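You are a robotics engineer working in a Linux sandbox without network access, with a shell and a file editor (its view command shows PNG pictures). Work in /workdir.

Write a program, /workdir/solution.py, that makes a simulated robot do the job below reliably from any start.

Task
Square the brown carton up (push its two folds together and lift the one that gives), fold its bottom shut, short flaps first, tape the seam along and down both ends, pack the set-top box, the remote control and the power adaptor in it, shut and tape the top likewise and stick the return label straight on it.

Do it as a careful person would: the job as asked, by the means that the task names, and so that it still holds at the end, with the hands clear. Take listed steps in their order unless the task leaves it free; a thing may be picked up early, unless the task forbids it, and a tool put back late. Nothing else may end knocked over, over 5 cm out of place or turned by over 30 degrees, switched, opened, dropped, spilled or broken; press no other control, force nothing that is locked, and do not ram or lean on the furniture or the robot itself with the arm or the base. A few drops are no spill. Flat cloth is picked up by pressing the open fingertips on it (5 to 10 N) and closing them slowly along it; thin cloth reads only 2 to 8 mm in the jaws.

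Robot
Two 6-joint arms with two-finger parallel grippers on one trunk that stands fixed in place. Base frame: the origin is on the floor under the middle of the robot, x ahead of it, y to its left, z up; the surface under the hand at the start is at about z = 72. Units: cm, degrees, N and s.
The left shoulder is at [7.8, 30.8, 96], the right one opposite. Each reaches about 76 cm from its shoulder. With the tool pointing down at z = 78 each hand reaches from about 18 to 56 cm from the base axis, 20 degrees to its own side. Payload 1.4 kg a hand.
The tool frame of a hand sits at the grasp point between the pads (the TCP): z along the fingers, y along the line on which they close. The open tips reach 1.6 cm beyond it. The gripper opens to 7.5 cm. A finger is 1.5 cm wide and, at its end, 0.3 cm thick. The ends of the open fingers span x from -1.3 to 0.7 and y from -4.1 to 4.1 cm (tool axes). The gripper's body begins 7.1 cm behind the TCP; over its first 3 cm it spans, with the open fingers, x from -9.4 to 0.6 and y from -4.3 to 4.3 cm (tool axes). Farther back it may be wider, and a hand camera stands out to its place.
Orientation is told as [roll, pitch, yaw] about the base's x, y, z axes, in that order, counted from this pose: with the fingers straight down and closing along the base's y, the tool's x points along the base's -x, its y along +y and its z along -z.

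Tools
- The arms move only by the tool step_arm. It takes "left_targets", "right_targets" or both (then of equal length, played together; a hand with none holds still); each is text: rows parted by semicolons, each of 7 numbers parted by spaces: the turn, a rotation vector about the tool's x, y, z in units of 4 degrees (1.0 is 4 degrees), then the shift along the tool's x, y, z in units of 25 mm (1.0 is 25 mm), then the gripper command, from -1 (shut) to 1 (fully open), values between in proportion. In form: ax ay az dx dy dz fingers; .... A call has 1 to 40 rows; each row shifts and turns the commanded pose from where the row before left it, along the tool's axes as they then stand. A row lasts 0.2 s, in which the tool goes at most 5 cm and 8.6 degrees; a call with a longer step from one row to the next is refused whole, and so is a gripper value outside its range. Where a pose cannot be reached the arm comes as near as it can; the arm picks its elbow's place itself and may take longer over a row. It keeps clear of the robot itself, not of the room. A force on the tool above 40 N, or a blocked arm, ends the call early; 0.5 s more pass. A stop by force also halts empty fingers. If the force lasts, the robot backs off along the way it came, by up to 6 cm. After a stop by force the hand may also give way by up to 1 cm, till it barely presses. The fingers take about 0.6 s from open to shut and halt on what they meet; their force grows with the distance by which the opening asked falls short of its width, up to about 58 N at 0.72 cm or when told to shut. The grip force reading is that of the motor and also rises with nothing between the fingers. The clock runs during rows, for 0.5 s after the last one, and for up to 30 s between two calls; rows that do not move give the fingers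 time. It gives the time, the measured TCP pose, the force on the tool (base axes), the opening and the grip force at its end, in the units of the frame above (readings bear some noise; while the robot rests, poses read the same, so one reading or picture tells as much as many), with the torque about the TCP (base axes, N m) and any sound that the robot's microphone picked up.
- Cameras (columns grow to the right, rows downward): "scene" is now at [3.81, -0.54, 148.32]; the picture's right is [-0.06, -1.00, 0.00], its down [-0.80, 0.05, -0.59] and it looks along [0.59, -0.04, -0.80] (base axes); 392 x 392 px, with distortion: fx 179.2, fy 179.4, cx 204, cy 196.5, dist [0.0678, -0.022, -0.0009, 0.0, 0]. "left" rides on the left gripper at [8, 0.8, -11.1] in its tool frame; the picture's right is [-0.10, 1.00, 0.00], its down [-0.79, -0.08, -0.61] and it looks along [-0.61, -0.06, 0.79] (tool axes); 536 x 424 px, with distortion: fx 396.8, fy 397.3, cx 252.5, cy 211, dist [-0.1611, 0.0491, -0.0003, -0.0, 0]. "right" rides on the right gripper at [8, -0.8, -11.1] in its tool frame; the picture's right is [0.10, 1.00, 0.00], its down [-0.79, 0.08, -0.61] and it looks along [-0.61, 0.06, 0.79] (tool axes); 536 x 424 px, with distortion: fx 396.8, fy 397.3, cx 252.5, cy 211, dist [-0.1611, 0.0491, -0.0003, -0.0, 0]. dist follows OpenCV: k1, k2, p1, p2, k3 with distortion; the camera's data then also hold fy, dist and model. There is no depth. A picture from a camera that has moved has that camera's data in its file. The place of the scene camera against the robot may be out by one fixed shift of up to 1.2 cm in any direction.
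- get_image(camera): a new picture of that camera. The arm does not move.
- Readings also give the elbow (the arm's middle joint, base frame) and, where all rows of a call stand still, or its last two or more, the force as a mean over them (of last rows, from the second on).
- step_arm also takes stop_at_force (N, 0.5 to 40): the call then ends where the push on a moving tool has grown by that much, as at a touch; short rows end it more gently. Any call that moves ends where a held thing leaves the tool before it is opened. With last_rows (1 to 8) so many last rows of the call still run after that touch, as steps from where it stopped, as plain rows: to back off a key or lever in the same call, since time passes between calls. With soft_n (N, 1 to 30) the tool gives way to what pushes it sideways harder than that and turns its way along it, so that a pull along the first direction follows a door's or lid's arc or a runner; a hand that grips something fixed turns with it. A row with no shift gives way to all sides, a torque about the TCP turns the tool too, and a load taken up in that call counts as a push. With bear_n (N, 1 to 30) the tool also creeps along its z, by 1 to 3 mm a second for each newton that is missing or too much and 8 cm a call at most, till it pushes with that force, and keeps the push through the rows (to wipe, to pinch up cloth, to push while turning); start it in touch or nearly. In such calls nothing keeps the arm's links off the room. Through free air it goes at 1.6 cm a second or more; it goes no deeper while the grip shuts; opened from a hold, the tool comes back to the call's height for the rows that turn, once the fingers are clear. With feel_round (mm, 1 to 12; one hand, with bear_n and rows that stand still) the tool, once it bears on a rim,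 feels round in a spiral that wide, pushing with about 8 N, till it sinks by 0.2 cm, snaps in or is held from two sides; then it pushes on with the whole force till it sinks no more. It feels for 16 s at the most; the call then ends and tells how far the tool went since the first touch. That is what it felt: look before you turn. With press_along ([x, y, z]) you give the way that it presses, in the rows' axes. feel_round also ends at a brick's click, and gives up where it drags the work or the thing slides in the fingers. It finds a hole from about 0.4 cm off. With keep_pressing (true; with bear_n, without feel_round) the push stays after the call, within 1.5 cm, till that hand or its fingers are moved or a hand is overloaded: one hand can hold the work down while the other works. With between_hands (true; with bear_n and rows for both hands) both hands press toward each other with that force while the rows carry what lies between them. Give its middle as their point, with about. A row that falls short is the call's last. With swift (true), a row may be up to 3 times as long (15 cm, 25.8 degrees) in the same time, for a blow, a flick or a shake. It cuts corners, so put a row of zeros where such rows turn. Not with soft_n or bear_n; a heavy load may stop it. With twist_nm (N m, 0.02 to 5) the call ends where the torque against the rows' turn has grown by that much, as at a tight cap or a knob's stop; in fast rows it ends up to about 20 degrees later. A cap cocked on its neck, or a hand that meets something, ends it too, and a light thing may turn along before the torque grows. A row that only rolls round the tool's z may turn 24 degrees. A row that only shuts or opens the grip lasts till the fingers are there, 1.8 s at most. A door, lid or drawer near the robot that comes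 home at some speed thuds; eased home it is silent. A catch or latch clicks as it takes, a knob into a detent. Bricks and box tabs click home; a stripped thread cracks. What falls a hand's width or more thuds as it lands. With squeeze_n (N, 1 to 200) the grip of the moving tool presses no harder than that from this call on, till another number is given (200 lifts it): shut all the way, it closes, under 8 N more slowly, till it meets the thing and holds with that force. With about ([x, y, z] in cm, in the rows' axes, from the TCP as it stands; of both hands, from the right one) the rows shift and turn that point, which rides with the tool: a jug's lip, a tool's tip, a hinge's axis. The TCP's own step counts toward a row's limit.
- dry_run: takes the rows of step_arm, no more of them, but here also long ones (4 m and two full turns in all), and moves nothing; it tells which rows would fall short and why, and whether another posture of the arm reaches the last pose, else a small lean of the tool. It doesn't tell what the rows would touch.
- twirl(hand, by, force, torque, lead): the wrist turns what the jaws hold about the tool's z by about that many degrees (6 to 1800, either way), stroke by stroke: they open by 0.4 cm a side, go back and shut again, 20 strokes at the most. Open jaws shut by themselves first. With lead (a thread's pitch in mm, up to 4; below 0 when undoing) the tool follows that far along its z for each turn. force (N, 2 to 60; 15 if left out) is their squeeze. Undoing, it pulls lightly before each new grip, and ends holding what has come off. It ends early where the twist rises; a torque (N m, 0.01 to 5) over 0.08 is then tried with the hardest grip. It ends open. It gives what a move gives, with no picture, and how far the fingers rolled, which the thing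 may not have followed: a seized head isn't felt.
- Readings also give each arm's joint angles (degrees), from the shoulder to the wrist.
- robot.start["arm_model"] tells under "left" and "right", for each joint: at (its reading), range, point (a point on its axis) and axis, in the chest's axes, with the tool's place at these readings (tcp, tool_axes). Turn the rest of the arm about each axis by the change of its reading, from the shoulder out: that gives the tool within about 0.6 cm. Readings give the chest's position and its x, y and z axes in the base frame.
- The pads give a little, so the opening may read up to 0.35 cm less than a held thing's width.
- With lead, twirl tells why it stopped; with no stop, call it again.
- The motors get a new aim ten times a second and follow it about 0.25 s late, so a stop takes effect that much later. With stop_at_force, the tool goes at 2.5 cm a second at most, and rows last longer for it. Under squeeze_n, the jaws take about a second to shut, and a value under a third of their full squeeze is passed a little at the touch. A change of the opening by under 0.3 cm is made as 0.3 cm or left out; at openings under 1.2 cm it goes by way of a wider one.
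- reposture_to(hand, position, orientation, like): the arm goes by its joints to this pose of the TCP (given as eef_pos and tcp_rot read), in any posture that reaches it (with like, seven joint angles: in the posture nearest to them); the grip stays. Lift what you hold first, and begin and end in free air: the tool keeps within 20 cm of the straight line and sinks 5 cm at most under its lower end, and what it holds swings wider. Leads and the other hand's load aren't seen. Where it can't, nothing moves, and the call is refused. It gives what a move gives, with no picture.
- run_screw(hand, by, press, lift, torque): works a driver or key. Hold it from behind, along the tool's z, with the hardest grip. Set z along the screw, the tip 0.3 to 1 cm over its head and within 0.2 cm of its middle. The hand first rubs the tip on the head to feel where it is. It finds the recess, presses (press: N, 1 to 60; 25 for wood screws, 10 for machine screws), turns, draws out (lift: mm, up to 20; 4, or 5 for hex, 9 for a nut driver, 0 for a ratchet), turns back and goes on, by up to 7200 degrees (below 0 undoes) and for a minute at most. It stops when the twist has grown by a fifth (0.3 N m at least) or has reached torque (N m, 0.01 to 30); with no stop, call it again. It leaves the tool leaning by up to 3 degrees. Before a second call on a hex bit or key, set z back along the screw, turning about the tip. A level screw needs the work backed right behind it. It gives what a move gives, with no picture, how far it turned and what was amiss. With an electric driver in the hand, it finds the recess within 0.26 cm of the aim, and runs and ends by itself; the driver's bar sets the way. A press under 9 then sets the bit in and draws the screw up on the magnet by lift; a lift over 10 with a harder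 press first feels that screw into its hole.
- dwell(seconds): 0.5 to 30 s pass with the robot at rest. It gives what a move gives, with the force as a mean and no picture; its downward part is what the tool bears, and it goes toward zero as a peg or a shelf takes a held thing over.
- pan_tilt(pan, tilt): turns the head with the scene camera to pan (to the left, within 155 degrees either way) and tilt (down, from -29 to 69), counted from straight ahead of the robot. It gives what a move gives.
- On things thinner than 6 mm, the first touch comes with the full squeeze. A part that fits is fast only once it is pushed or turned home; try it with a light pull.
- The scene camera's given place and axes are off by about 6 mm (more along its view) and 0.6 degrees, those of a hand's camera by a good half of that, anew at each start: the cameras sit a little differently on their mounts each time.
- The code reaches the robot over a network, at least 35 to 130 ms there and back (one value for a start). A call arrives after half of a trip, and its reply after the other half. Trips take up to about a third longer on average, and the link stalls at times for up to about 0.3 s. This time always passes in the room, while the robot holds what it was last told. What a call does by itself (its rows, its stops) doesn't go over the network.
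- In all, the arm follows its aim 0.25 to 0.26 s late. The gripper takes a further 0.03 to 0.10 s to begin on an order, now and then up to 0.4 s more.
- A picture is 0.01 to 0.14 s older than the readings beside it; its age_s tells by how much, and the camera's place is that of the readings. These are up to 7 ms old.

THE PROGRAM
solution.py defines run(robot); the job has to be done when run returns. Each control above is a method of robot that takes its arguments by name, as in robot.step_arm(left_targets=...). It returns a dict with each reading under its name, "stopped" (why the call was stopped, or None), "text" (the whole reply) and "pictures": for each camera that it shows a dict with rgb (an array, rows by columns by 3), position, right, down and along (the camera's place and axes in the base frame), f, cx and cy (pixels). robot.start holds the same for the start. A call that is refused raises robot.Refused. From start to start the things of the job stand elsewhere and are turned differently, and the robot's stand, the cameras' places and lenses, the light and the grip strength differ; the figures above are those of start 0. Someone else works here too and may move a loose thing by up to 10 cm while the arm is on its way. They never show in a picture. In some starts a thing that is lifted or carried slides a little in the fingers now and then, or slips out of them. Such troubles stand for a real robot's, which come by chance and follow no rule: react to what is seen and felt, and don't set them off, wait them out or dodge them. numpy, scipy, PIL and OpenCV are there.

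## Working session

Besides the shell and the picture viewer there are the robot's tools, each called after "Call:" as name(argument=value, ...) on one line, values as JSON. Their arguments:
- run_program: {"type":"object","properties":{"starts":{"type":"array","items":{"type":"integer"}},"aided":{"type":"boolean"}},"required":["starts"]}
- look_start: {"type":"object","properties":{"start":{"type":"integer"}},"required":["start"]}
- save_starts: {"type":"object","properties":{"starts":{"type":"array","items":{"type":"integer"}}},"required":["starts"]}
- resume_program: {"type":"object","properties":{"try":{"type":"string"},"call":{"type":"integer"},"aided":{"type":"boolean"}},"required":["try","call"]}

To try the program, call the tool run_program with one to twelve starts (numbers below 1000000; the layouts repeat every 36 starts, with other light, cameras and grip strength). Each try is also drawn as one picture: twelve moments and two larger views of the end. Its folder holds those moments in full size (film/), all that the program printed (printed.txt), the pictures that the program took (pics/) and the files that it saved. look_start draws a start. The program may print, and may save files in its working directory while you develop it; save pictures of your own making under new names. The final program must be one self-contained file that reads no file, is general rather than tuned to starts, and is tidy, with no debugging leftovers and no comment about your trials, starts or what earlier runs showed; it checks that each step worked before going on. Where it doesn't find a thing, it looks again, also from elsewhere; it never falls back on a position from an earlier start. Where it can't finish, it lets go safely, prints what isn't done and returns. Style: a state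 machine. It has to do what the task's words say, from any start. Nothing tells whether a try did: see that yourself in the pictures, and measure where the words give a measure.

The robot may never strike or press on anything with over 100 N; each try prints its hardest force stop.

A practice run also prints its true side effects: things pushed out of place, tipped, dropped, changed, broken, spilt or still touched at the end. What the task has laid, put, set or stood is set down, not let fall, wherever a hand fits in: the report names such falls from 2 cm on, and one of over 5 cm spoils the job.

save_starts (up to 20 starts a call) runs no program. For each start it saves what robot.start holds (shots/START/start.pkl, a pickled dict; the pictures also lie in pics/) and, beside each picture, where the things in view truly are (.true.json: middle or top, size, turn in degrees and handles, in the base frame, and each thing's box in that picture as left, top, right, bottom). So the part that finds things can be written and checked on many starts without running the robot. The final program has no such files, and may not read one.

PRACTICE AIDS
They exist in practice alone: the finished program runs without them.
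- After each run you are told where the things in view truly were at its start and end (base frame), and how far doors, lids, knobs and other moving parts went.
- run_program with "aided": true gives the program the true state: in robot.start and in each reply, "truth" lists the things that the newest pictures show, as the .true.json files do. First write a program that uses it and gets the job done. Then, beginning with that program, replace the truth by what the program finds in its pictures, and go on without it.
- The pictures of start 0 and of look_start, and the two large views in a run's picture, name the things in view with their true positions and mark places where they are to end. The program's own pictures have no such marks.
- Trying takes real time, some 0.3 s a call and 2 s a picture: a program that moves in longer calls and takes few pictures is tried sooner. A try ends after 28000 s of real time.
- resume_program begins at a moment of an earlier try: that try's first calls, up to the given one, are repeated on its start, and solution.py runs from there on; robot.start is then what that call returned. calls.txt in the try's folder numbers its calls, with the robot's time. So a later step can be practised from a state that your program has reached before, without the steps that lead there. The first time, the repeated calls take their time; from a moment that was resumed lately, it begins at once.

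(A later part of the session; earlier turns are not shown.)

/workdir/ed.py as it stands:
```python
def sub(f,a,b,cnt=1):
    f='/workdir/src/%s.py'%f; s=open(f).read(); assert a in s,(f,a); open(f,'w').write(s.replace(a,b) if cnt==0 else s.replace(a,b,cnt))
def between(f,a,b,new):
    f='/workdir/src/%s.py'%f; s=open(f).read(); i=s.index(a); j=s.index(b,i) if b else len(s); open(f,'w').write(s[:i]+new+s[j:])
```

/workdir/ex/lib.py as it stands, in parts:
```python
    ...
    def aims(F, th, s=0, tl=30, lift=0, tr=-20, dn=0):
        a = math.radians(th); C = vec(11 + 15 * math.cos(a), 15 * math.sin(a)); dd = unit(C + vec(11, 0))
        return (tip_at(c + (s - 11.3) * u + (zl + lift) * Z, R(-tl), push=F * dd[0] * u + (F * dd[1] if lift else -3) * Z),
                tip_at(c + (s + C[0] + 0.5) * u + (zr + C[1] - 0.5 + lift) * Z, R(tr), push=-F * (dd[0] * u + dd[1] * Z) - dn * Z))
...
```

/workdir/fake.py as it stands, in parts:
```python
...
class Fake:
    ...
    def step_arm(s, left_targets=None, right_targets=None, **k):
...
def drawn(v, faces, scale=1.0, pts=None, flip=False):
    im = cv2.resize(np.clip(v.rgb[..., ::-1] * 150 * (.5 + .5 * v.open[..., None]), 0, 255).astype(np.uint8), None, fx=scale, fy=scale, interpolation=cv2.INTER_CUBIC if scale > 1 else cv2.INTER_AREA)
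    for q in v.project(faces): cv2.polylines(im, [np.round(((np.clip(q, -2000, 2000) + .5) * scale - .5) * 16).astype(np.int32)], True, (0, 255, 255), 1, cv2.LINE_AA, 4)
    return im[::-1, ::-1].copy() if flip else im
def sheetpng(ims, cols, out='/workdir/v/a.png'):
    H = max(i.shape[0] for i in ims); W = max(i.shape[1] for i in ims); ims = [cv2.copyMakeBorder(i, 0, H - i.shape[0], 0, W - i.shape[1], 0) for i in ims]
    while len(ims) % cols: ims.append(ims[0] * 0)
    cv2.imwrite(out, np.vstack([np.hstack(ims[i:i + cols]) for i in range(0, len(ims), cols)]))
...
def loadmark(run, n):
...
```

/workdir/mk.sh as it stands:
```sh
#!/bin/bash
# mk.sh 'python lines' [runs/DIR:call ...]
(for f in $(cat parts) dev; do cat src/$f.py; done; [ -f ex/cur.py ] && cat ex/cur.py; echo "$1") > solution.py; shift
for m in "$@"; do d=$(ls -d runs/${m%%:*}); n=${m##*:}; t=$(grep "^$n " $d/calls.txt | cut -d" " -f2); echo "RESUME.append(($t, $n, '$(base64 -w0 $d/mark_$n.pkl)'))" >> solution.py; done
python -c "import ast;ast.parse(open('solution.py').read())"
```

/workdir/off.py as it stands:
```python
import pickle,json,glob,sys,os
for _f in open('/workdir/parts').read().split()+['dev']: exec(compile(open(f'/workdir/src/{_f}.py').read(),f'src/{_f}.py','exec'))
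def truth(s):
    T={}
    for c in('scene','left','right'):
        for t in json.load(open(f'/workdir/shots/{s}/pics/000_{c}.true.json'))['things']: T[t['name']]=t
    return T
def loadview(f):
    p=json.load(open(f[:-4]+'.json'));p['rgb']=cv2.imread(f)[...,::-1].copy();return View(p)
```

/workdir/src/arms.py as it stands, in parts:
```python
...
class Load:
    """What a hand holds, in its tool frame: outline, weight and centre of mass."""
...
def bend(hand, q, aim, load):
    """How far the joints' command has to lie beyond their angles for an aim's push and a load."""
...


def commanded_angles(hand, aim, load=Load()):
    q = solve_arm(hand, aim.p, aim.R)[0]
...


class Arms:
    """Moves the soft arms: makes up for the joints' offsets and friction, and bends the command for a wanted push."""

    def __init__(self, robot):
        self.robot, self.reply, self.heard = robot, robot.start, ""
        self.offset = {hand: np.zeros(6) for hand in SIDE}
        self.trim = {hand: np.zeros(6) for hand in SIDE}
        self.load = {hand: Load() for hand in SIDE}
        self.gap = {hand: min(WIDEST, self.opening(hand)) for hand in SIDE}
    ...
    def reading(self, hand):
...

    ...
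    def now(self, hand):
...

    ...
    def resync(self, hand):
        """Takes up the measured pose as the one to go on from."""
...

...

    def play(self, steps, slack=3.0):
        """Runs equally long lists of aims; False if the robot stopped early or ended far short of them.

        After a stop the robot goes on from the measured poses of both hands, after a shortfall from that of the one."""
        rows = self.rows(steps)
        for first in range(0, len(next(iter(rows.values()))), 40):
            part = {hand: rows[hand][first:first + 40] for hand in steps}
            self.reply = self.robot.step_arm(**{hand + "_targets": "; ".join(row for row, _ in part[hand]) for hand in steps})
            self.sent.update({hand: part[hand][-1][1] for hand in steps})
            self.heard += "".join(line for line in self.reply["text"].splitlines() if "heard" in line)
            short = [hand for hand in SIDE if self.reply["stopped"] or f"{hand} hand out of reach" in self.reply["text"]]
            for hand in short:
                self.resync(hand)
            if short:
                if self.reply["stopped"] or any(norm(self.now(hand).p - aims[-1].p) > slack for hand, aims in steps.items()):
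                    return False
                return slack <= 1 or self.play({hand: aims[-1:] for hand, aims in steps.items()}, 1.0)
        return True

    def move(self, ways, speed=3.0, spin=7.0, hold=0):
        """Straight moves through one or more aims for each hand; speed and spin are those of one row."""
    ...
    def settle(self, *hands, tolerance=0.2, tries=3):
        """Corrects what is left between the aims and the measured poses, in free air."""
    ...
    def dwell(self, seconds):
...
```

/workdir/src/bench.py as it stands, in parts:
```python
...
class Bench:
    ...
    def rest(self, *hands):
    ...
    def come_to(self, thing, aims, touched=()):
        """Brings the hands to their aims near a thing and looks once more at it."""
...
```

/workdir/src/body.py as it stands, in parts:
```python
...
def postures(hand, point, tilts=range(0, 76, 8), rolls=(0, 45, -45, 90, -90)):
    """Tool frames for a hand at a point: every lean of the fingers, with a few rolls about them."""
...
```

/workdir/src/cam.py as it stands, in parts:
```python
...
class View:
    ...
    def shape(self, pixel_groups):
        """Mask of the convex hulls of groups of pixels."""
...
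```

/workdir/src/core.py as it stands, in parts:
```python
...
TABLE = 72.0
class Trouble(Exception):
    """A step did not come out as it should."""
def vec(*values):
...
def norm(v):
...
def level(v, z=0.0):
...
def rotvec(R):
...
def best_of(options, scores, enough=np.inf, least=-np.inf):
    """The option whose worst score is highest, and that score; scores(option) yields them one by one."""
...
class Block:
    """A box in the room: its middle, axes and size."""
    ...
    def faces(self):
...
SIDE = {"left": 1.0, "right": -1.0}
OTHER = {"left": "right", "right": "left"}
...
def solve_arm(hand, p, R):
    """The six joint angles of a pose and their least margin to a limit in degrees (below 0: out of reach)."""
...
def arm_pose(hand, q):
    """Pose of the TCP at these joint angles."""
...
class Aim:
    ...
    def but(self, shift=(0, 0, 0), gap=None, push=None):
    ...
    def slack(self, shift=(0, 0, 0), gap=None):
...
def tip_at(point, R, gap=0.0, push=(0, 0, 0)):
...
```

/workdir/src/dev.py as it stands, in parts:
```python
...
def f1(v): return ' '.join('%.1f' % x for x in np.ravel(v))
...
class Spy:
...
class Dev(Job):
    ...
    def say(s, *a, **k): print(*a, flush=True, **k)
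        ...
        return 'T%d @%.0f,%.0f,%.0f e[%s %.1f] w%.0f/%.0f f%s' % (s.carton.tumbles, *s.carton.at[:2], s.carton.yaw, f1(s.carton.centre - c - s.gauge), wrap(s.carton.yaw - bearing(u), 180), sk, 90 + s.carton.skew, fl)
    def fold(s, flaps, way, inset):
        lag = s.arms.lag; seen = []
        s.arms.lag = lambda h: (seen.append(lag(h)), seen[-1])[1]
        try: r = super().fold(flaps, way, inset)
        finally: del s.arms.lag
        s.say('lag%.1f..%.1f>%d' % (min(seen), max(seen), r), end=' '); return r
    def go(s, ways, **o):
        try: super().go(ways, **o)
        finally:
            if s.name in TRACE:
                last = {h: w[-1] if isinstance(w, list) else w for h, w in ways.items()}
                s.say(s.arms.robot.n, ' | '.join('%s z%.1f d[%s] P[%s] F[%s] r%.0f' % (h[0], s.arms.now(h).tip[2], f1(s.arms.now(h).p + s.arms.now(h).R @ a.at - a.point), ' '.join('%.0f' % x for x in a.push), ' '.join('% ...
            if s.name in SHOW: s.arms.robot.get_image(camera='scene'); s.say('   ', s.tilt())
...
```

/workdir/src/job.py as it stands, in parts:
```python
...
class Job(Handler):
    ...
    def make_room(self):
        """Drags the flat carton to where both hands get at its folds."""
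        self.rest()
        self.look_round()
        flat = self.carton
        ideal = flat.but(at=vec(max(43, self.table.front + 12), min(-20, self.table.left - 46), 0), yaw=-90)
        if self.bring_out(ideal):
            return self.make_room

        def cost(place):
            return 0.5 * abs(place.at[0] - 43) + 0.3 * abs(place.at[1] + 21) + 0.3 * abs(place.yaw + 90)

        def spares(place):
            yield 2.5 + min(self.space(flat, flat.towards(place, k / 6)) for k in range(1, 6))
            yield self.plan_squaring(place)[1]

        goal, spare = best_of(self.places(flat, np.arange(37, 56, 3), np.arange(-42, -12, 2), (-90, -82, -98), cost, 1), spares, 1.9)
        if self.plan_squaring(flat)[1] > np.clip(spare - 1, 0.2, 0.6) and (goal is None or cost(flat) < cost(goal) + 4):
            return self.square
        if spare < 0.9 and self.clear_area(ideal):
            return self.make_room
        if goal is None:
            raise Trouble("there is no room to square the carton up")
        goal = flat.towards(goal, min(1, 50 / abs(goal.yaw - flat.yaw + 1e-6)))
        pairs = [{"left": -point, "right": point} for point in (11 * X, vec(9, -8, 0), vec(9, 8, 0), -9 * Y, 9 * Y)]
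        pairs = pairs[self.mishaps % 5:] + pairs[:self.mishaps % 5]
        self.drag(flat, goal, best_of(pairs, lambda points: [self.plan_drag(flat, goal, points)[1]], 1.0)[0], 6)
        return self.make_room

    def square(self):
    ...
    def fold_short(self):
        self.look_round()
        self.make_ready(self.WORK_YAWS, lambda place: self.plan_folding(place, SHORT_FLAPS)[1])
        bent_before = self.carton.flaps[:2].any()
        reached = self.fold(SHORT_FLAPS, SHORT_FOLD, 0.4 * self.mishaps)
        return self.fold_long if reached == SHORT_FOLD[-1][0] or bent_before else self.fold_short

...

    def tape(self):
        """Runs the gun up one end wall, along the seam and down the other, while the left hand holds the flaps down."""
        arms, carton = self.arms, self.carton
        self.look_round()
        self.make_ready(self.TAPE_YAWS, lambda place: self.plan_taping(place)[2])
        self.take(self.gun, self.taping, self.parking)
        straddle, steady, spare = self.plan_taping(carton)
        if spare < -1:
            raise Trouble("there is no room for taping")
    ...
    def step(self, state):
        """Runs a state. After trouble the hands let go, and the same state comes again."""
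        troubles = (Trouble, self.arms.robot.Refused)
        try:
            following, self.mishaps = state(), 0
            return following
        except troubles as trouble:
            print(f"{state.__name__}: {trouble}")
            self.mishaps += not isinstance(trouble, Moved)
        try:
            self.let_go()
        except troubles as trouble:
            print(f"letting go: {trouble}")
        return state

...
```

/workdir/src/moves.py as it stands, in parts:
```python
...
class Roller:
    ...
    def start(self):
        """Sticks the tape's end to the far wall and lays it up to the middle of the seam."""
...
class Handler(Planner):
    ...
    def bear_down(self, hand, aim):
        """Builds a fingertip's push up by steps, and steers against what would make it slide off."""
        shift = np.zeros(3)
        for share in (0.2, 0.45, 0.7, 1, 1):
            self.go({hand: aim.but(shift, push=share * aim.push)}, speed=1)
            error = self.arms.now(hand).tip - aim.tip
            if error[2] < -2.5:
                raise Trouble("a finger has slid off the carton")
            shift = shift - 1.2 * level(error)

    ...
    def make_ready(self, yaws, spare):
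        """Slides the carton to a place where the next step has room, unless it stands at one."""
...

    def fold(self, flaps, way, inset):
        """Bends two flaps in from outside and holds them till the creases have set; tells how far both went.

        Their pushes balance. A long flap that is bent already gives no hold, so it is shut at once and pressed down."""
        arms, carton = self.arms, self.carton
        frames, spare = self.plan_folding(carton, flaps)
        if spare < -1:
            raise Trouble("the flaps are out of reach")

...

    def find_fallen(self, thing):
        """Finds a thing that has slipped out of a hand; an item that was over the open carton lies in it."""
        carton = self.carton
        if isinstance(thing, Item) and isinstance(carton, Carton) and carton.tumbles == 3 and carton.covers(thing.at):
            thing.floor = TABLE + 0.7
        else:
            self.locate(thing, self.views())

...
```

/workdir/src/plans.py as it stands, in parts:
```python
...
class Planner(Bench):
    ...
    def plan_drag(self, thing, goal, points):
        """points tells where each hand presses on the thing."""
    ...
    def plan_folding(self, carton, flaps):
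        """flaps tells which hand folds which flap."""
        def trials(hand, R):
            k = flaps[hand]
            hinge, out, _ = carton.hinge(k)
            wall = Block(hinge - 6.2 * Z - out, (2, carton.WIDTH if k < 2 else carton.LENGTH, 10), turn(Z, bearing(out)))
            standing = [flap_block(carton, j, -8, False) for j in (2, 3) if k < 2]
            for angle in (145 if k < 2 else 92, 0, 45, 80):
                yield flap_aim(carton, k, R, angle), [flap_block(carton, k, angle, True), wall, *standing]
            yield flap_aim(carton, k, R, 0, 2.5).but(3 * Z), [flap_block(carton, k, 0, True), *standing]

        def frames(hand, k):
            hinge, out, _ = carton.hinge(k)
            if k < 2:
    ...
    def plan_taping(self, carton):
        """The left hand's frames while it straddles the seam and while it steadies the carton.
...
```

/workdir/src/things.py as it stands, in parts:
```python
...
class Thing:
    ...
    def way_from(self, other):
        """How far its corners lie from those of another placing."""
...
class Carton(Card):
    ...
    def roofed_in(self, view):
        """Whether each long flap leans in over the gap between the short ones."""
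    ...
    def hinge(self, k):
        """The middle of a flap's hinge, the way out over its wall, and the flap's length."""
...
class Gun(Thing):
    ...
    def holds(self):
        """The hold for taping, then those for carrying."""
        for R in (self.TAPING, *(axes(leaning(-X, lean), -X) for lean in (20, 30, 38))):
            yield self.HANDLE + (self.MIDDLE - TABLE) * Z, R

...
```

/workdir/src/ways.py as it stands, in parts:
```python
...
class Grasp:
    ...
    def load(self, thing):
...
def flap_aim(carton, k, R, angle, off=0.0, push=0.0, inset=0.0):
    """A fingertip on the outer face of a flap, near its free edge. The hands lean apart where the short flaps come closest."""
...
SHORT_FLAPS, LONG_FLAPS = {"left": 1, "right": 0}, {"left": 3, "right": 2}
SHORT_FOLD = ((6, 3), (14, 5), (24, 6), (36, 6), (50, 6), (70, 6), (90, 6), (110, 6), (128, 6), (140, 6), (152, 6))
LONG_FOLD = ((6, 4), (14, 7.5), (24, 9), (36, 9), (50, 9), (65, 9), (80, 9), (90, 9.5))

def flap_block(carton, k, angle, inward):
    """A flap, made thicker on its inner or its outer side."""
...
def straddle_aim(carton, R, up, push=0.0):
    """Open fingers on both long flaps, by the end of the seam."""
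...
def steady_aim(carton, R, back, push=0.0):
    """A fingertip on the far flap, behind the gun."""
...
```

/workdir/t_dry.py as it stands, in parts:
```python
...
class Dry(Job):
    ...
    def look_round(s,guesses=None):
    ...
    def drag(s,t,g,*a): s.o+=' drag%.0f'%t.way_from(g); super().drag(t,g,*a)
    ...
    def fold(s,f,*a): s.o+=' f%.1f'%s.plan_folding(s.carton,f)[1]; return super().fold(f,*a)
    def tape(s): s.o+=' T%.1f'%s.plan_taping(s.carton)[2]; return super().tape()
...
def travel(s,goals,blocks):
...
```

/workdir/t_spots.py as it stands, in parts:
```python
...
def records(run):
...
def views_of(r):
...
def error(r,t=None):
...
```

```bash
cd /workdir; cat > t_b.py <<'E'
from t_spots import *
R=list(records('156_start35'))
ims=[]
for r in R:
    t=r['found']
    if 66<r['n']<135: print(r['n'],r['state'],t.name[:5],t.at[:2].round(1),round(t.yaw),'q%.2f'%r['quality'],len(r['views']), error(r))
for r in [r for r in R if 94<r['n']<112 and isinstance(r['found'],Card)][:3]:
    for v in views_of(r): ims.append(drawn(v,r['found'].faces(),0.8 if v.open.shape[1]>400 else 1.1))
sheetpng(ims[:6],3)
E
python t_b.py; ls runs/156_start35 runs/156_start35/film | head -50 | tr '\n' ' '
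```

```text
70 make_room carto [ 46.8 -34.3] -100 q0.91 1 [-0.04  0.03 -0.75]
75 make_room set-t [44.8 -7.2] 159 q0.82 2 [-0.63 -0.44 -1.97]
80 make_room set-t [44.8 -7. ] 160 q0.82 2 [-0.56 -0.64 -0.93]
94 make_room set-t [ 37.6 -63.3] -176 q0.76 1 [ 0.94 -0.79  4.44]
96 make_room carto [ 46.8 -34.3] -100 q0.91 1 [-0.03  0.02 -0.86]
102 make_room carto [ 46.7 -34.6] -100 q0.98 3 [ 0.24  0.02 -0.92]
107 make_room carto [ 46.8 -34.4] -100 q0.91 1 [-0.09 -0.04 -0.81]
114 make_room carto [ 46.8 -34.6] -100 q0.98 3 None
119 make_room carto [ 46.9 -34.4] -100 q0.91 1 [-0.1  -0.03 -1.  ]
126 make_room carto [ 46.8 -34.5] -100 q0.98 3 None
131 make_room carto [ 46.9 -34.4] -100 q0.91 1 [-0.03 -0.07 -0.89]
runs/156_start35: calls.txt film film.png mark_0.pkl mark_105.pkl mark_117.pkl mark_129.pkl mark_140.pkl mark_152.pkl mark_164.pkl mark_176.pkl mark_187.pkl mark_199.pkl mark_211.pkl mark_223.pkl mark_233.pkl mark_245.pkl mark_255.pkl mark_40.pkl mark_68.pkl mark_94.pkl pics printed.txt solution.py spots.pkl  runs/156_start35/film: 00_0s.png 01_46s.png 02_74s.png 03_113s.png 04_152s.png 05_202s.png 06_251s.png 07_301s.png 08_350s.png 09_399s.png 10_447s.png 11_491s.png 
```

View /workdir/v/a.png

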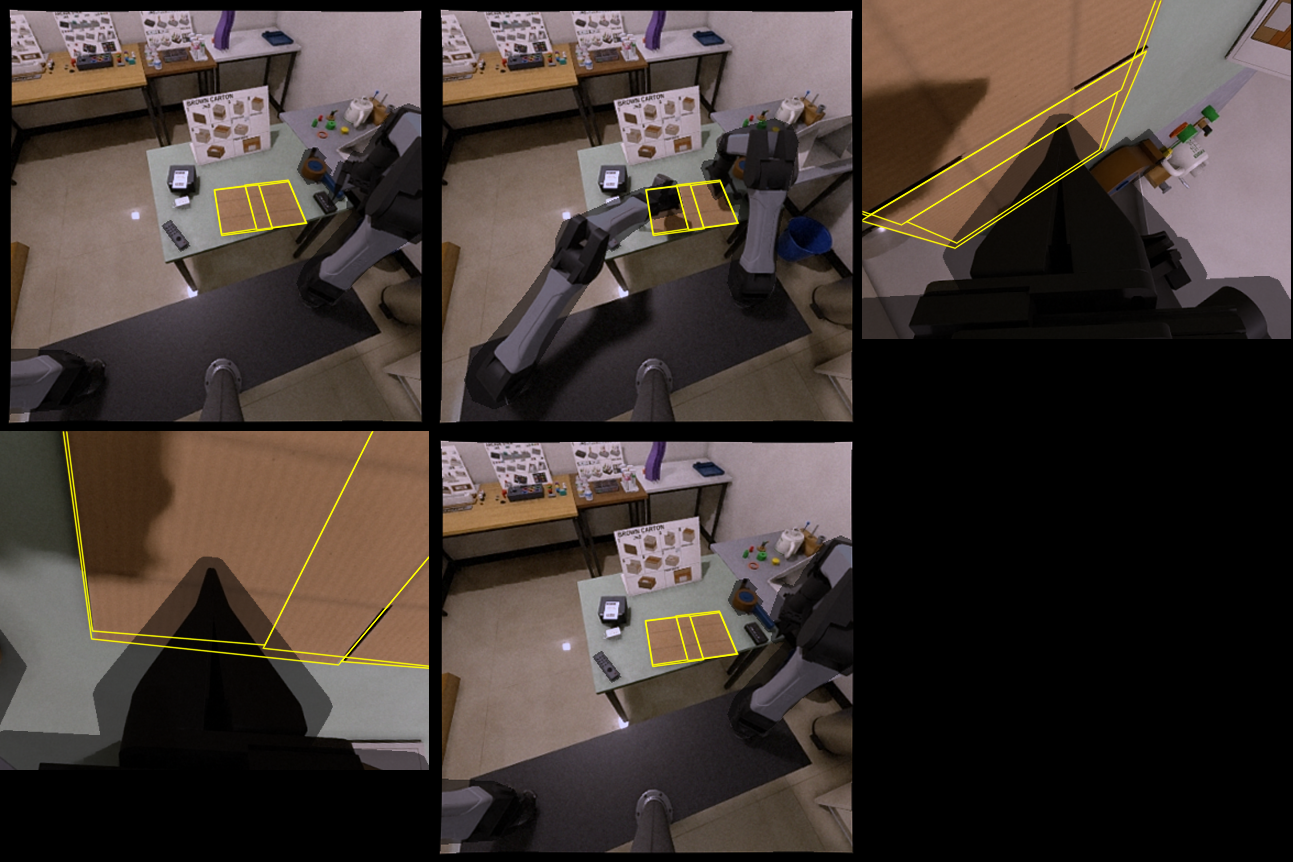

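```bash
cd /workdir; grep -h -i "STOP\|refus\|broke" runs/15*_start*/printed.txt runs/14*_start*/printed.txt | cut -c1-260 | sort | uniq -c | head -20; grep -n "^65[0-2] " runs/156_start11/calls.txt | cut -c1-300; cat > t_b.py <<'E'
from fake import *
import re
for d in sorted(glob.glob('runs/156_start*')):
    txt=open(d+'/printed.txt').read()
    for m in re.finditer(r'(\d+) tape:',txt):
        j=loadmark(d[5:],int(m.group(1))); c=j.carton
        st,sd,sp=j.plan_taping(c)
        if sd is None: continue
        a=steady_aim(c,sd,0,16); q=solve_arm('left',a.p,a.R)[0]; b=bend('left',q,a,Load()); p,R=arm_pose('left',q+b)
        a2=straddle_aim(c,st,0.5,16); q2=solve_arm('left',a2.p,a2.R)[0]; b2=bend('left',q2,a2,Load()); p2,R2=arm_pose('left',q2+b2)
        print(d[9:],m.group(1),c.at[:2].round(0),b.round(1),(p-a.p).round(1),'|',b2.round(1),(p2-a2.p).round(1))
E
python t_b.py
```

```text
      1 #118 left  the arm would meet the other arm; short by; #128 right the arm would meet the other arm; short by; make_room: an arm was stopped
      1 #134 left  the arm would meet the other arm; short by; make_room: an arm was stopped on its way
      1 #140 left  the arm would meet the other arm; short by; make_room: an arm was stopped on its way
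      1 #148 left  the arm would meet the other arm; short by; make_room: an arm was stopped on its way
      1 #267 snap; tape: an arm was stopped
      1 #623 snap, rip; STOP 651 row 1 (left hand): the arm was blocked (hand on something outside)
      1 #634 snap, rip; STOP 656 row 6 (left hand): force at 40 N
      1 #652 snap; tape: an arm was stopped
      1 #657 snap; tape: an arm was stopped
      1 #700 left  joint 4 at its end (1 is at the shoulder);; letting go: an arm was stopped on its way
      1 664 peel; 678 stick; press: the controller broke the call off; the robot may have moved
      1 L[2.6 7.8 -8.4] z[-0.5 -0.6 -0.5] x[0.6 -0.8 0.3] q[28. 84.  0. 42. 20. 38. 60.] F 0.6 -0.1 -1.1 #661 snap; 5.7 13.0 -11.7 d0.4 l13 L3|tape: an arm was stopped
      1 L[7.5 0.1 0.0] z[-0.6 0.0 -0.8] x[0.8 -0.0 -0.6] q[54. 42.  0. 86. 10. 96.  7.] F 4.5 0.3 20.1 -13.2 -0.2 -0.0 d-0.6 l-11 L21|-13.1 0.3 0.2 d0.5 l-9 L22|-12.6 0.3 0.1 d0.2 l-9 L20|-12.7 0.2 0.0 d0.3 l-9 L22|-12.6 0.2 0.0 d-0.1 l-9 L23|#636 snap, rip; -12.7 1.8
      1 STOP 217 row 1 (left hand): the arm was blocked (hand on something outside)
      1 STOP 266 row 6 (left hand): the arm was blocked (hand on something outside)
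      1 STOP 442 row 5 (left hand): the held thing left the tool
      1 STOP 630 row 1 (right hand): the held thing left the tool
      1 STOP 644 row 6 (left hand): the arm was blocked (hand on something outside)
      1 STOP 761 row 5 (left hand): the arm was blocked
      1 pack: an arm was stopped
650:650 1088.9 s step_arm
651:651 1090.2 s step_arm
652:652 1093.2 s step_arm
start11 208 [ 45. -18.] [-0.   6.5  3.9  7.4 10.7 -2.6] [ -2.1   3.4 -11. ] | [ 0.   6.3  4.5 12.7 -1.2 -0. ] [-5.4  6.8 -9.5]
start11 593 [ 45. -19.] [ 0.   6.7  3.9  9.2  9.6 -1.1] [ -3.8   4.8 -11.1] | [-0.   6.4  4.3 12.7 -1.3 -0. ] [-5.9  7.7 -9.4]
start11 662 [ 45. -19.] [-0.   6.7  3.7  6.6 11.6 -3.4] [ -2.4   3.4 -11.5] | [ 0.   6.4  4.3 12.8 -1.  -0. ] [-6.1  7.7 -9.5]
start12 210 [ 44. -17.] [-0.   6.6  4.2 10.8  8.1 -1.9] [ -3.9   4.9 -11.1] | [ 0.   6.2  4.5 12.6 -1.5 -0. ] [-5.3  6.7 -9.4]
start16 281 [ 44. -17.] [-0.   6.6  4.2  9.5  8.  -1.7] [ -3.7   5.1 -10.4] | [ 0.   6.2  4.5 12.4 -2.  -0. ] [-5.3  6.6 -9.4]
start16 611 [ 44. -19.] [-0.   6.6  3.6  7.7 12.5 -2.3] [ -2.5   3.  -12. ] | [ 0.   6.4  4.3 12.8 -0.9 -0. ] [-6.   7.7 -9.4]
start25 225 [46. -9.] [ 0.   5.8  3.   1.  16.4 -1.7] [ -1.4   2.  -10.9] | [ 0.   5.7  4.4 12.7 -1.2 -0. ] [-6.1  6.  -8.5]
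start25 740 [ 47. -15.] [-0.   6.5  3.7  6.4 11.  -2.4] [ -3.1   4.4 -10.3] | [-0.   6.2  4.2 12.5 -1.7 -0. ] [-6.3  7.2 -9. ]
start4 199 [ 44. -18.] [ 0.   6.6  4.3 10.9  8.1 -1.9] [ -3.9   5.  -11.1] | [-0.   6.3  4.5 12.6 -1.6 -0. ] [-5.3  6.7 -9.5]
start4 562 [ 45. -19.] [ 0.   6.7  3.7  6.7 12.2 -3.3] [ -2.3   3.1 -12. ] | [ 0.   6.5  4.3 12.9 -0.6 -0. ] [-6.1  7.7 -9.6]
start7 240 [49. -6.] [ 0.   5.8  3.6  6.5 11.3 -2.6] [-2.5  2.8 -9.6] | [ 0.   5.6  4.4 12.6 -1.5 -0. ] [-6.5  5.5 -8.4]
start7 679 [ 47. -15.] [-0.   6.5  3.8  9.   9.8 -1.1] [ -4.1   4.4 -10.6] | [ 0.   6.2  4.2 12.6 -1.5 -0. ] [-6.4  7.2 -9. ]
```

```bash
cd /workdir; cat > /tmp/e.py <<'E'
from ed import *
sub('things','for lean in (20, 30, 38))','for lean in (20, 30, 38, 44, 50))')
sub('arms','''            self.reply = self.robot.step_arm(**{hand + "_targets": "; ".join(row for row, _ in part[hand]) for hand in steps})
''','''            self.send({hand + "_targets": "; ".join(row for row, _ in part[hand]) for hand in steps})
''')
sub('arms','''    def play(self, steps, slack=3.0):''','''    def send(self, targets):
        try:
            self.reply = self.robot.step_arm(**targets)
        except self.robot.Refused as refusal:
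            if "may have moved" in str(refusal):
                self.dwell(0.5)
                for hand in SIDE:
                    self.resync(hand)
            raise Trouble(str(refusal)) from refusal

    def play(self, steps, slack=3.0):''')
E
python - < /tmp/e.py; cat > ex/cur.py <<'E'
def run(robot):
    job=Dev(Spy(robot)); job.name='x'; arms=job.arms; T={t['name']:t for t in robot.start['truth']}
    job.rest()
    for spot,tilts in ((vec(44,-12,0),(52,)),(vec(50,0,0),(36,))):
        R=next(iter(postures('left',spot,tilts,(0,))))
        a=tip_at(level(spot,74.0),R,0.0)
        arms.travel({'left':a.but(10*Z)},[Block.between((0, -200, 0), (200, 200, TABLE + 5))]); job.go({'left':a},speed=1)
        for push in range(10,30,1):
            sent=None
            ok=arms.move({'left':a.but(push=-push*Z)},speed=1)
            p,R2=arms.reading('left')
            if not ok: print(arms.reply['text'][:400]); break
            print(push, 'd%.1f r%.0f'%(norm(arms.sent['left'][0]-p), norm(rotvec(arms.sent['left'][1].T@R2))), f1(arms.sent['left'][0]-p), 'F',f1(arms.reply['left_force']))
        job.go({'left':arms.now('left').slack(8*Z,0)},speed=1.5)
E
./mk.sh ""; python - <<'E'
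import pickle
d=pickle.load(open('/workdir/layouts.pkl','rb'))
for k in (0,1,2,3): print(k,d[k]['flat'],d[k]['front'],d[k]['left'])
E
```

```text
0 (array([ 39.88271391, -26.6322449 ,  79.8       ]), -83.0) 28.799999999999997 17.0
1 (array([ 39.22941686, -15.05877557,  79.8       ]), -109.0) 24.0 25.4
2 (array([ 40.23025337, -20.92555761,  79.8       ]), -89.0) 20.39999999999999 19.799999999999997
3 (array([ 49. , -16.2,  79.8]), -90.0) 29.200000000000003 25.4
```

```bash
cd /workdir; sed -i 's/vec(50,0,0),(36,)/vec(47,-18,0),(44,)/' ex/cur.py; ./mk.sh ""
```

```text
(no output)
```

Call:
run_program(starts=[0], aided=true)

```text
start 0: the program ran to its end; ended at 29 s after 17 calls; force stops 0; side effects: none; picture: runs/157_start0/film.png
truly, at the start (base frame, cm): brown carton middle [39.0, -19.2, 72.2], turned -83.0 degrees; set-top box middle [38.2, 1.4, 73.4], turned -180.0 degrees; brown carton inside top [34.8, -19.7, 79.8], turned -83.0 degrees; remote control middle [46.2, 11.0, 73.0], turned 36.0 degrees; power adaptor middle [52.3, -1.2, 73.5], turned 46.0 degrees; return label middle [67.7, 4.7, 79.5], turned -96.0 degrees; brown carton left bottom flap middle [30.4, -16.7, 72.8], turned to 0.0 degrees (shut 90.0, open 0.0); brown carton left wall middle [38.6, -15.8, 72.8], turned to 2.0 degrees (shut 90.0, open 0.0); brown carton front bottom flap middle [30.4, -20.2, 72.2], turned to 0.0 degrees (shut 90.0, open 0.0); brown carton left top flap middle [46.8, -14.8, 72.8], turned to 0.0 degrees (shut 90.0, open 0.0); brown carton back bottom flap middle [32.1, -35.1, 73.1], turned to 0.0 degrees (shut 90.0, open 0.0); brown carton front top flap middle [47.6, -18.3, 72.2], turned to 0.0 degrees (shut 90.0, open 0.0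); brown carton back wall middle [40.7, -34.1, 73.1], turned to 178.0 degrees (shut 90.0, open 0.0); brown carton back top flap middle [49.3, -33.2, 73.1], turned to 0.0 degrees (shut 90.0, open 0.0); blue tape gun middle [52.7, -55.8, 74.9], turned 0.0 degrees
truly, at the end (base frame, cm): set-top box middle [38.1, 1.5, 73.4], turned -180.0 degrees; brown carton inside top [35.1, -19.9, 79.8], turned -84.0 degrees; remote control middle [46.2, 11.0, 73.0], turned 36.0 degrees; power adaptor middle [52.3, -1.2, 73.5], turned 46.0 degrees; return label middle [67.7, 4.7, 79.5], turned -96.0 degrees; brown carton left top flap middle [47.1, -15.2, 72.8], turned to 0.4 degrees (shut 90.0, open 0.0); brown carton left wall middle [38.9, -16.0, 72.8], turned to 2.0 degrees (shut 90.0, open 0.0); brown carton left bottom flap middle [30.7, -16.8, 72.8], turned to 0.0 degrees (shut 90.0, open 0.0); brown carton front bottom flap middle [30.7, -20.4, 72.2], turned to -0.0 degrees (shut 90.0, open 0.0); brown carton back top flap middle [49.4, -33.6, 73.1], turned to 0.0 degrees (shut 90.0, open 0.0); brown carton back wall middle [40.8, -34.4, 73.1], turned to 178.0 degrees (shut 90.0, open 0.0); brown carton back bottom flap middle [32.2, -35.3, 73.1], turned to 0.0 degrees (shut 90.0, open 0.0); label feeder middle [71.0, 4.3, 75.7], turned -96.0 degrees; blue tape gun middle [52.7, -55.8, 74.9], turned 0.0 degrees; carton leaflet middle [83.4, -35.1, 85.3], turned -91.0 degrees
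truly, parts that move: brown carton left bottom flap turns from 90 (shut) to 0 (open) degrees: 0 at the start, 0 to 0 on the way, 0 at the end; brown carton left wall turns from 90 (shut) to 0 (open) degrees: 2 at the start, 2 to 2 on the way, 2 at the end; brown carton front bottom flap turns from 90 (shut) to 0 (open) degrees: 0 at the start, 0 to 0 on the way, -0 at the end; brown carton left top flap turns from 90 (shut) to 0 (open) degrees: 0 at the start, 0 to 0.4 on the way, 0.4 at the end; brown carton back bottom flap turns from 90 (shut) to 0 (open) degrees: 0 at the start, 0 to 0 on the way, 0 at the end; brown carton front top flap turns from 90 (shut) to 0 (open) degrees: 0 at the start, 0 to 0 on the way, 0 at the end; brown carton back wall turns from 90 (shut) to 0 (open) degrees: 178 at the start, 178 to 178 on the way, 178 at the end; brown carton back top flap turns from 90 (shut) to 0 (open) degrees: 0 at the start, 0 to 0 on the way, 0 at the end
10 d9.7 r14 -4.0 5.0 -7.3 F -0.3 -1.6 17.6
11 d10.7 r15 -4.5 5.5 -7.9 F 2.1 -3.5 16.6
12 d11.5 r17 -5.0 6.1 -8.4 F 3.4 -3.8 17.9
13 d12.4 r18 -5.5 6.7 -8.9 F 1.9 -2.3 17.6
14 d13.2 r20 -6.0 7.2 -9.3 F 1.9 -0.8 19.1
15 d13.9 r21 -6.4 7.7 -9.6 F 3.2 -3.2 21.1
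STOP 10 row 1 (left hand): the arm was blocked (hand on something outside)
t: 18.2
left_eef_pos: [42.09, -11.08, 74.82]
left_tcp_rot: [-2.4, -49.4, -46.4]
left_force: [3.1, -1.8, 4.7]
left_ft_torque: [0.78, 0.71, -0.07]
left_opening: 0.0
left_finger_force: 43.4
left_joint angles: [48.3, 51.0, 0.0, 101.0, -21.4, 89.0, 1.2]
left_elbow: [21.0, 13.2, 112.61]
right_eef_pos: [24.31, -50.22, 97.02]
right_tcp_rot: [-0.5, -1.9, -48.1]
right_force: [0.0, 0.4, -0.2]
right_ft_torque
10 d10.7 r16 -4.3 5.4 -8.1 F -2.4 2.9 15.3
11 d11.5 r17 -4.6 6.0 -8.7 F -1.2 1.8 15.7
STOP 16 row 1 (left hand): the arm was blocked (hand on something outside)
t: 27.5
left_eef_pos: [45.95, -17.23, 75.31]
left_tcp_rot: [0.4, -44.7, -50.1]
left_force: [1.7, -1.1, 1.5]
left_ft_torque: [-0.03, -0.02, 0.01]
left_opening: 0.0
left_finger_force: 43.3
left_joint angles: [49.9, 64.5, 0.0, 67.4, 3.4, 90.2, -0.2]
left_elbow: [22.6, 10.32, 107.4]
right_eef_pos: [24.32, -50.22, 97.01]
right_tcp_rot: [-0.5, -2.0, -48.1]
right_force: [0.3, 0.4, 0.2]
right_ft_torque: [
```

```bash
cd /workdir; rm ex/cur.py; for s in 2 7 12; do echo == $s; grep -v "arm can" runs/156_start$s/printed.txt | grep -A1 "fold_long\|flap" | cut -c1-220 | head -24; done; sed -n '/^class Aim/,/^def tip_at/p' src/*.py; sed -n '/^def postures/,/^def [a-z_]*(/p' src/body.py
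```

```text
== 2
fold_long: a finger has slid over the edge of its flap
164 fold_long: T1 @45,-17,135 e[-1.9 -2.4 0.0 -9.1] w87/90 f96,91,9,-
fold_long: a finger has slid over the edge of its flap
199 fold_long: ?
fold_long: a finger has slid over the edge of its flap
215 fold_long: ?
fold_long: a finger has slid over the edge of its flap
248 fold_long: T1 @45,-17,141 e[-0.7 -0.6 0.0 -1.9] w87/90 f95,91,9,-
fold_long: a finger has slid over the edge of its flap
262 fold_long: ?
fold_long: a finger has slid over the edge of its flap
gave up
278 fold_long: T1 @46,-15,150 e[-0.3 -0.7 0.0 0.5] w87/90 f95,91,9,39
Not done: shut and tape its bottom
== 7
lag-2.1..-0.1>90 a long flap does not go down
178 fold_long: ?
lag-1.9..-0.5>90 216 fold_long: ?
#333 snap; 240 tape: T1 @47,-17,135 e[-0.4 1.3 0.0 -1.2] w87/90 f95,91,90,90
--
lag-1.5..-0.1>90 627 fold_long: T3 @47,-15,143 e[-0.4 0.2 0.2 0.7] w88/90 f-,93,-,53
#757 snap, rip, snap, rip, snap; 679 tape: T3 @47,-15,141 e[-0.1 0.5 0.2 -0.7] w88/90 f97,93,90,90
== 12
lag-1.5..-0.1>90 173 fold_long: T1 @44,-17,139 e[-0.4 0.3 0.0 1.4] w87/90 f96,91,53,53
#304 snap; 210 tape: T1 @45,-17,134 e[0.1 1.5 0.0 -3.4] w87/90 f96,91,90,90
--
lag-3.8..0.0>90 a long flap does not go down
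563 fold_long: T3 @48,-17,133 e[-0.2 0.1 0.2 0.8] w88/90 f-,86,-,8
STOP 644 row 6 (left hand): the arm was blocked (hand on something outside)
CRASH ValueError('min() iterable argument is empty') [('step', 'following, self.mishaps = state(), 0'), ('fold_long', 'self.fold(LONG_FLAPS, LONG_FOLD, 0.4 * self.mishap'), ('fold', "s.say('lag%.1f..%.1f>%d' % (min(seen)
600 fold_long: T3 @45,-19,133 e[-0.5 0.2 0.2 -0.5] w88/90 f97,86,53,8
Not done: shut and tape its top
class Aim:
    """A pose for the TCP, the opening of the jaws, and the push to give at a point of the tool."""

    def __init__(self, p, R, gap=None, push=(0, 0, 0), at=TIP):
        self.p, self.R, self.gap = np.asarray(p, float), R, gap
        self.push, self.at = np.asarray(push, float), np.asarray(at, float)

    @property
    def tip(self):
        return self.p + self.R @ TIP

    @property
    def point(self):
        return self.p + self.R @ self.at

    def but(self, shift=(0, 0, 0), gap=None, push=None):
        return Aim(self.p + shift, self.R, self.gap if gap is None else gap, self.push if push is None else push, self.at)

    def slack(self, shift=(0, 0, 0), gap=None):
        return self.but(shift, gap, (0, 0, 0))

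    def towards(self, other, share):
        R = self.R @ from_rotvec(share * rotvec(self.R.T @ other.R))
        p = (1 - share) * (self.p + self.R @ other.at) + share * other.point - R @ other.at
        return Aim(p, R, other.gap, (1 - share) * self.push + share * other.push, other.at)


def tip_at(point, R, gap=0.0, push=(0, 0, 0)):
def postures(hand, point, tilts=range(0, 76, 8), rolls=(0, 45, -45, 90, -90)):
    """Tool frames for a hand at a point: every lean of the fingers, with a few rolls about them."""
    back = unit(level(shoulder(hand) - point))
    upright = axes(-Z, back)
    for tilt in tilts:
        for way in np.arange(0, 360, max(12, 500 / (tilt + 1))):
            leaning = turn(turn(Z, way) @ np.cross(Z, back), tilt) @ upright
            for roll in rolls:
                yield leaning @ turn(Z, roll)


def rest_aim(hand):
```

```bash
cd /workdir; cat > /tmp/e.py <<'E'
from ed import *
between('moves','    def fold(self, flaps, way, inset):','    def find_fallen(','''    def reach_flaps(self, flaps):
        """Brings the fingertips outside two flaps; tells a function that gives a hand's aim on its flap."""
        carton = self.carton
        frames, spare = self.plan_folding(carton, flaps)
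        if spare < -1:
            raise Trouble("the flaps are out of reach")

        def aim(hand, angle, off=0.0, push=0.0, lower=0.0):
            return flap_aim(carton, flaps[hand], frames[hand], angle, off, push, max(lower, 0.3 * self.mishaps))

        self.come_to(carton, {hand: aim(hand, 0, 2.5).but(3 * Z) for hand in SIDE})
        self.go({hand: aim(hand, 0, 1.8) for hand in SIDE}, speed=2)
        self.arms.settle(*SIDE)
        return aim

    def bend(self, flaps, way, aim, helping=lambda aims: aims):
        """Leads hands along their flaps' arcs with the push that keeps them there; tells the last angle that they got to."""
        arms, extra, reached = self.arms, dict.fromkeys(flaps, 0.0), 0
        self.go(helping({hand: aim(hand, 0) for hand in flaps}), speed=1)
        for angle, push in way:
            arrived = arms.move(helping({hand: aim(hand, angle, push=push + extra[hand]) for hand in flaps}), speed=1)
            if not arrived or any(arms.lag(hand) > 1.8 and extra[hand] > 4 for hand in flaps):
                break
            if angle < 60 and any(arms.lag(hand) < -3.5 and not self.carton.flaps[k] for hand, k in flaps.items()):
                self.go({hand: [arms.aim[hand].slack(), arms.aim[hand].slack(5 * Z)] for hand in SIDE}, speed=1.5)
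                raise Trouble("a finger has slid over the edge of its flap")
            reached = angle
            extra = {hand: float(np.clip(extra[hand] + 2.5 * arms.lag(hand), 0, 5)) if k < 2 else
                     float(np.clip(extra[hand] + 1.5 * arms.lag(hand), -2, 6)) for hand, k in flaps.items()}
        return reached

    def leave_flaps(self, flaps, aim, reached):
        """Takes the fingertips back along the arcs and off the flaps, which spring back part of the way."""
        carton = self.carton
        carton.flaps, carton.skew = carton.flaps.copy(), 0.0
        for hand, k in flaps.items():
            carton.flaps[k] = np.clip(0.68 * (reached[hand] - 13), carton.flaps[k], 88)
        ways = {hand: [aim(hand, back, 0.5 * (angle < 75)) for back in np.linspace(max(0, angle - 4), min(75, angle), 5)] for hand, angle in reached.items()}
        self.go({hand: way + [way[-1].but(4 * Z), aim(hand, 0, 2.5).but(3 * Z)] for hand, way in ways.items()}, speed=1.5)
        self.rest()

    def shut_short(self):
        """Bends the short flaps in together, so that their pushes balance, till the creases have set; tells whether both went."""
        aim = self.reach_flaps(SHORT_FLAPS)
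        reached = self.bend(SHORT_FLAPS, SHORT_FOLD, aim)
        if reached == SHORT_FOLD[-1][0]:
            self.arms.dwell(20)
        went = reached == SHORT_FOLD[-1][0] and max(map(self.arms.lag, SIDE)) < 1.5
        self.leave_flaps(SHORT_FLAPS, aim, dict.fromkeys(SIDE, reached))
        return went

    def shut_long(self):
        """Shuts the long flaps in turn, one that is bent already first; tells whether both went.

        The other hand takes up the push: low on its flap while that stands, and by pressing it down once it is shut."""
        carton, aim, reached = self.carton, self.reach_flaps(LONG_FLAPS), dict.fromkeys(SIDE, 0)

        def helping(aims):
            (hand, working), = aims.items()
            helper, counter = OTHER[hand], -level(working.push)
            if reached[helper]:
                return {**aims, helper: firmest(helper, aim(helper, 90).but(push=0.3 * counter - 15 * Z))}
            return {**aims, helper: aim(helper, 1.4 * norm(counter), lower=2.2).but(push=counter - 0.2 * norm(counter) * Z)}

        for hand, k in sorted(LONG_FLAPS.items(), key=lambda entry: -carton.flaps[entry[1]]):
            if carton.flaps[k]:
                self.go({hand: [aim(hand, 25), aim(hand, 50), aim(hand, 70, push=4), aim(hand, 90, push=9)]}, speed=1)
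                reached[hand] = 90
                continue
            self.go(helping({hand: aim(hand, 0, 1)}), speed=1.5)
            reached[hand] = self.bend({hand: k}, LONG_FOLD, aim, helping)
            if reached[hand] < 90:
                break
            carton.flaps = np.where(np.arange(4) == k, 52, carton.flaps)
        else:
            self.arms.dwell(20)
        self.leave_flaps(LONG_FLAPS, aim, reached)
        return min(reached.values()) == 90

''')
sub('moves','''            self.go({hand: aim.but(shift, push=share * aim.push)}, speed=1)
            error =''','''            if not self.arms.move({hand: aim.but(shift, push=share * aim.push)}, speed=1):
                self.go({hand: aim.but(shift, push=0.8 * share * aim.push)}, speed=1)
                return
            error =''')
sub('moves','''slide off."""
        shift = np.zeros(3)''','''slide off."""
        aim, shift = firmest(hand, aim), np.zeros(3)''')
sub('arms','''class Arms:''','''def firmest(hand, aim):
    """An aim with as much of its push as can be held: a hand that stays 12 cm off its command counts as blocked."""
    return aim.but(push=aim.push * min(1, 11.3 / norm(arm_pose(hand, commanded_angles(hand, aim))[0] - aim.p)))


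class Arms:''')
sub('ways','LONG_FOLD = ((6, 4), (14, 7.5), (24, 9), (36, 9), (50, 9), (65, 9), (80, 9), (90, 9.5))','LONG_FOLD = ((6, 3), (14, 6), (24, 8), (36, 8.5), (50, 8.5), (65, 8.5), (80, 9), (90, 10.5))')
sub('plans','''            yield flap_aim(carton, k, R, 0, 2.5).but(3 * Z), [flap_block(carton, k, 0, True), *standing]
''','''            yield flap_aim(carton, k, R, 0, 2.5).but(3 * Z), [flap_block(carton, k, 0, True), *standing]
            if k >= 2:
                yield flap_aim(carton, k, R, 6, inset=2.2), [flap_block(carton, k, 6, True), wall]
''')
between('job','        reached = self.fold(SHORT_FLAPS','    def tape(self)','''        return self.fold_long if self.shut_short() or bent_before else self.fold_short

    def fold_long(self):
        """A long flap that will not start down is barred by a short one, which then has to be bent farther."""
        carton = self.carton
        self.look_round()
        self.make_ready(self.TAPE_YAWS, lambda place: min(self.plan_taping(place)[2], self.plan_folding(place, LONG_FLAPS)[1]))
        went, before = self.shut_long(), carton.but()
        down = carton.roofed_in(self.look_round())
        if down.all() and carton.way_from(before) < 4:
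            return self.tape
        print("a long flap does not go down")
        carton.flaps = carton.flaps * (1, 1, *down)
        return self.fold_long if went else self.fold_short

''')
sub('job','''        pairs = [{"left": -point, "right": point} for point in (11 * X, vec(9, -8, 0), vec(9, 8, 0), -9 * Y, 9 * Y)]
        pairs = pairs[self.mishaps % 5:] + pairs[:self.mishaps % 5]
        self.drag(flat, goal, best_of(pairs, lambda points: [self.plan_drag(flat, goal, points)[1]], 1.0)[0], 6)
        return self.make_room
''','''        pairs = [{"left": vec(-x, -y, 0), "right": vec(x, y, 0)} for x, y in ((15, 0), (14, -8), (14, 8), (11, 0), (9, -8), (9, 8), (0, -9), (0, 9))]
        pairs, way = pairs[self.mishaps:] + pairs[:self.mishaps], flat.way_from(goal)
        self.drag(flat, goal, best_of(pairs, lambda points: [self.plan_drag(flat, goal, points)[1]], 1.0)[0], 6)
        self.rest()
        self.look_round()
        if flat.way_from(goal) > 0.7 * way:
            raise Trouble("the carton has not followed the fingers")
        return self.make_room
''')
sub('job','''        troubles = (Trouble, self.arms.robot.Refused)
''','')
sub('job','except troubles as trouble','except Trouble as trouble',0)
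between('dev','    def fold(s, flaps, way, inset):','    def go(s, ways','''    def bend(s, flaps, *a):
        lag = s.arms.lag; seen = []
        s.arms.lag = lambda h: (seen.append(lag(h)), seen[-1])[1]
        try: r = super().bend(flaps, *a)
        finally: del s.arms.lag
        s.say('lag%.1f..%.1f>%d' % (min(seen or [0]), max(seen or [0]), r), end=' '); return r
''')
E
python - < /tmp/e.py; sed -i 's/def fold(s,f,\*a): s.o+=. f%.1f.%s.plan_folding(s.carton,f)\[1\]; return super().fold(f,\*a)/def reach_flaps(s,f): s.o+=" f%.1f"%s.plan_folding(s.carton,f)[1]; return super().reach_flaps(f)/' t_dry.py; grep -n reach_flaps t_dry.py | cut -c1-60
cat > t_b.py <<'E'
from fake import *
import re
for d in sorted(glob.glob('runs/156_start*')):
    txt=open(d+'/printed.txt').read()
    for m in list(re.finditer(r'(\d+) fold_long:',txt))[:2]:
        j=loadmark(d[5:],int(m.group(1))); c=j.carton.but(at=vec(45,-17,0),yaw=136)
        fr,sp=j.plan_folding(c,LONG_FLAPS)
        a=flap_aim(c,3,fr['left'],90).but(push=-15*Z)
        print(d[9:],m.group(1),c.tumbles,round(sp,2),[round(float(fr[h][:,2]@c.hinge(k)[1]/-fr[h][2,2]),2) for h,k in LONG_FLAPS.items()],firmest('left',a).push.round(1))
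E
python t_b.py
```

```text
27:    def reach_flaps(s,f): s.o+=" f%.1f"%s.plan_folding(s.
start11 170 1 1.33 [-0.34, -0.84] [ -0.   -0.  -12.2]
start11 544 3 1.25 [-0.5, -0.64] [ -0.   -0.  -12.8]
start12 173 1 1.33 [-0.34, -0.84] [ -0.   -0.  -12.2]
start12 563 3 1.25 [-0.5, -0.64] [ -0.   -0.  -12.8]
start16 243 1 1.33 [-0.34, -0.84] [ -0.   -0.  -12.2]
start16 572 3 1.25 [-0.5, -0.64] [ -0.   -0.  -12.8]
start2 164 1 1.33 [-0.34, -0.84] [ -0.   -0.  -12.2]
start2 199 1 1.33 [-0.34, -0.84] [ -0.   -0.  -12.2]
start25 187 1 1.33 [-0.34, -0.84] [ -0.   -0.  -12.2]
start25 686 3 1.25 [-0.5, -0.64] [ -0.   -0.  -12.8]
start4 163 1 1.33 [-0.34, -0.84] [ -0.   -0.  -12.2]
start4 524 3 1.25 [-0.5, -0.64] [ -0.   -0.  -12.8]
start7 178 1 1.33 [-0.34, -0.84] [ -0.   -0.  -12.2]
start7 216 1 1.33 [-0.34, -0.84] [ -0.   -0.  -12.2]
```

```bash
cd /workdir; sed -i 's/push=0.3 \* counter - 15 \* Z/push=0.5 * counter - 15 * Z/' src/moves.py; ./mk.sh "MOST_TROUBLES=1; STOP_AT=['tape']; SHOW=['fold_long']" 156_start2:164 156_start7:178
```

```text
(no output)
```

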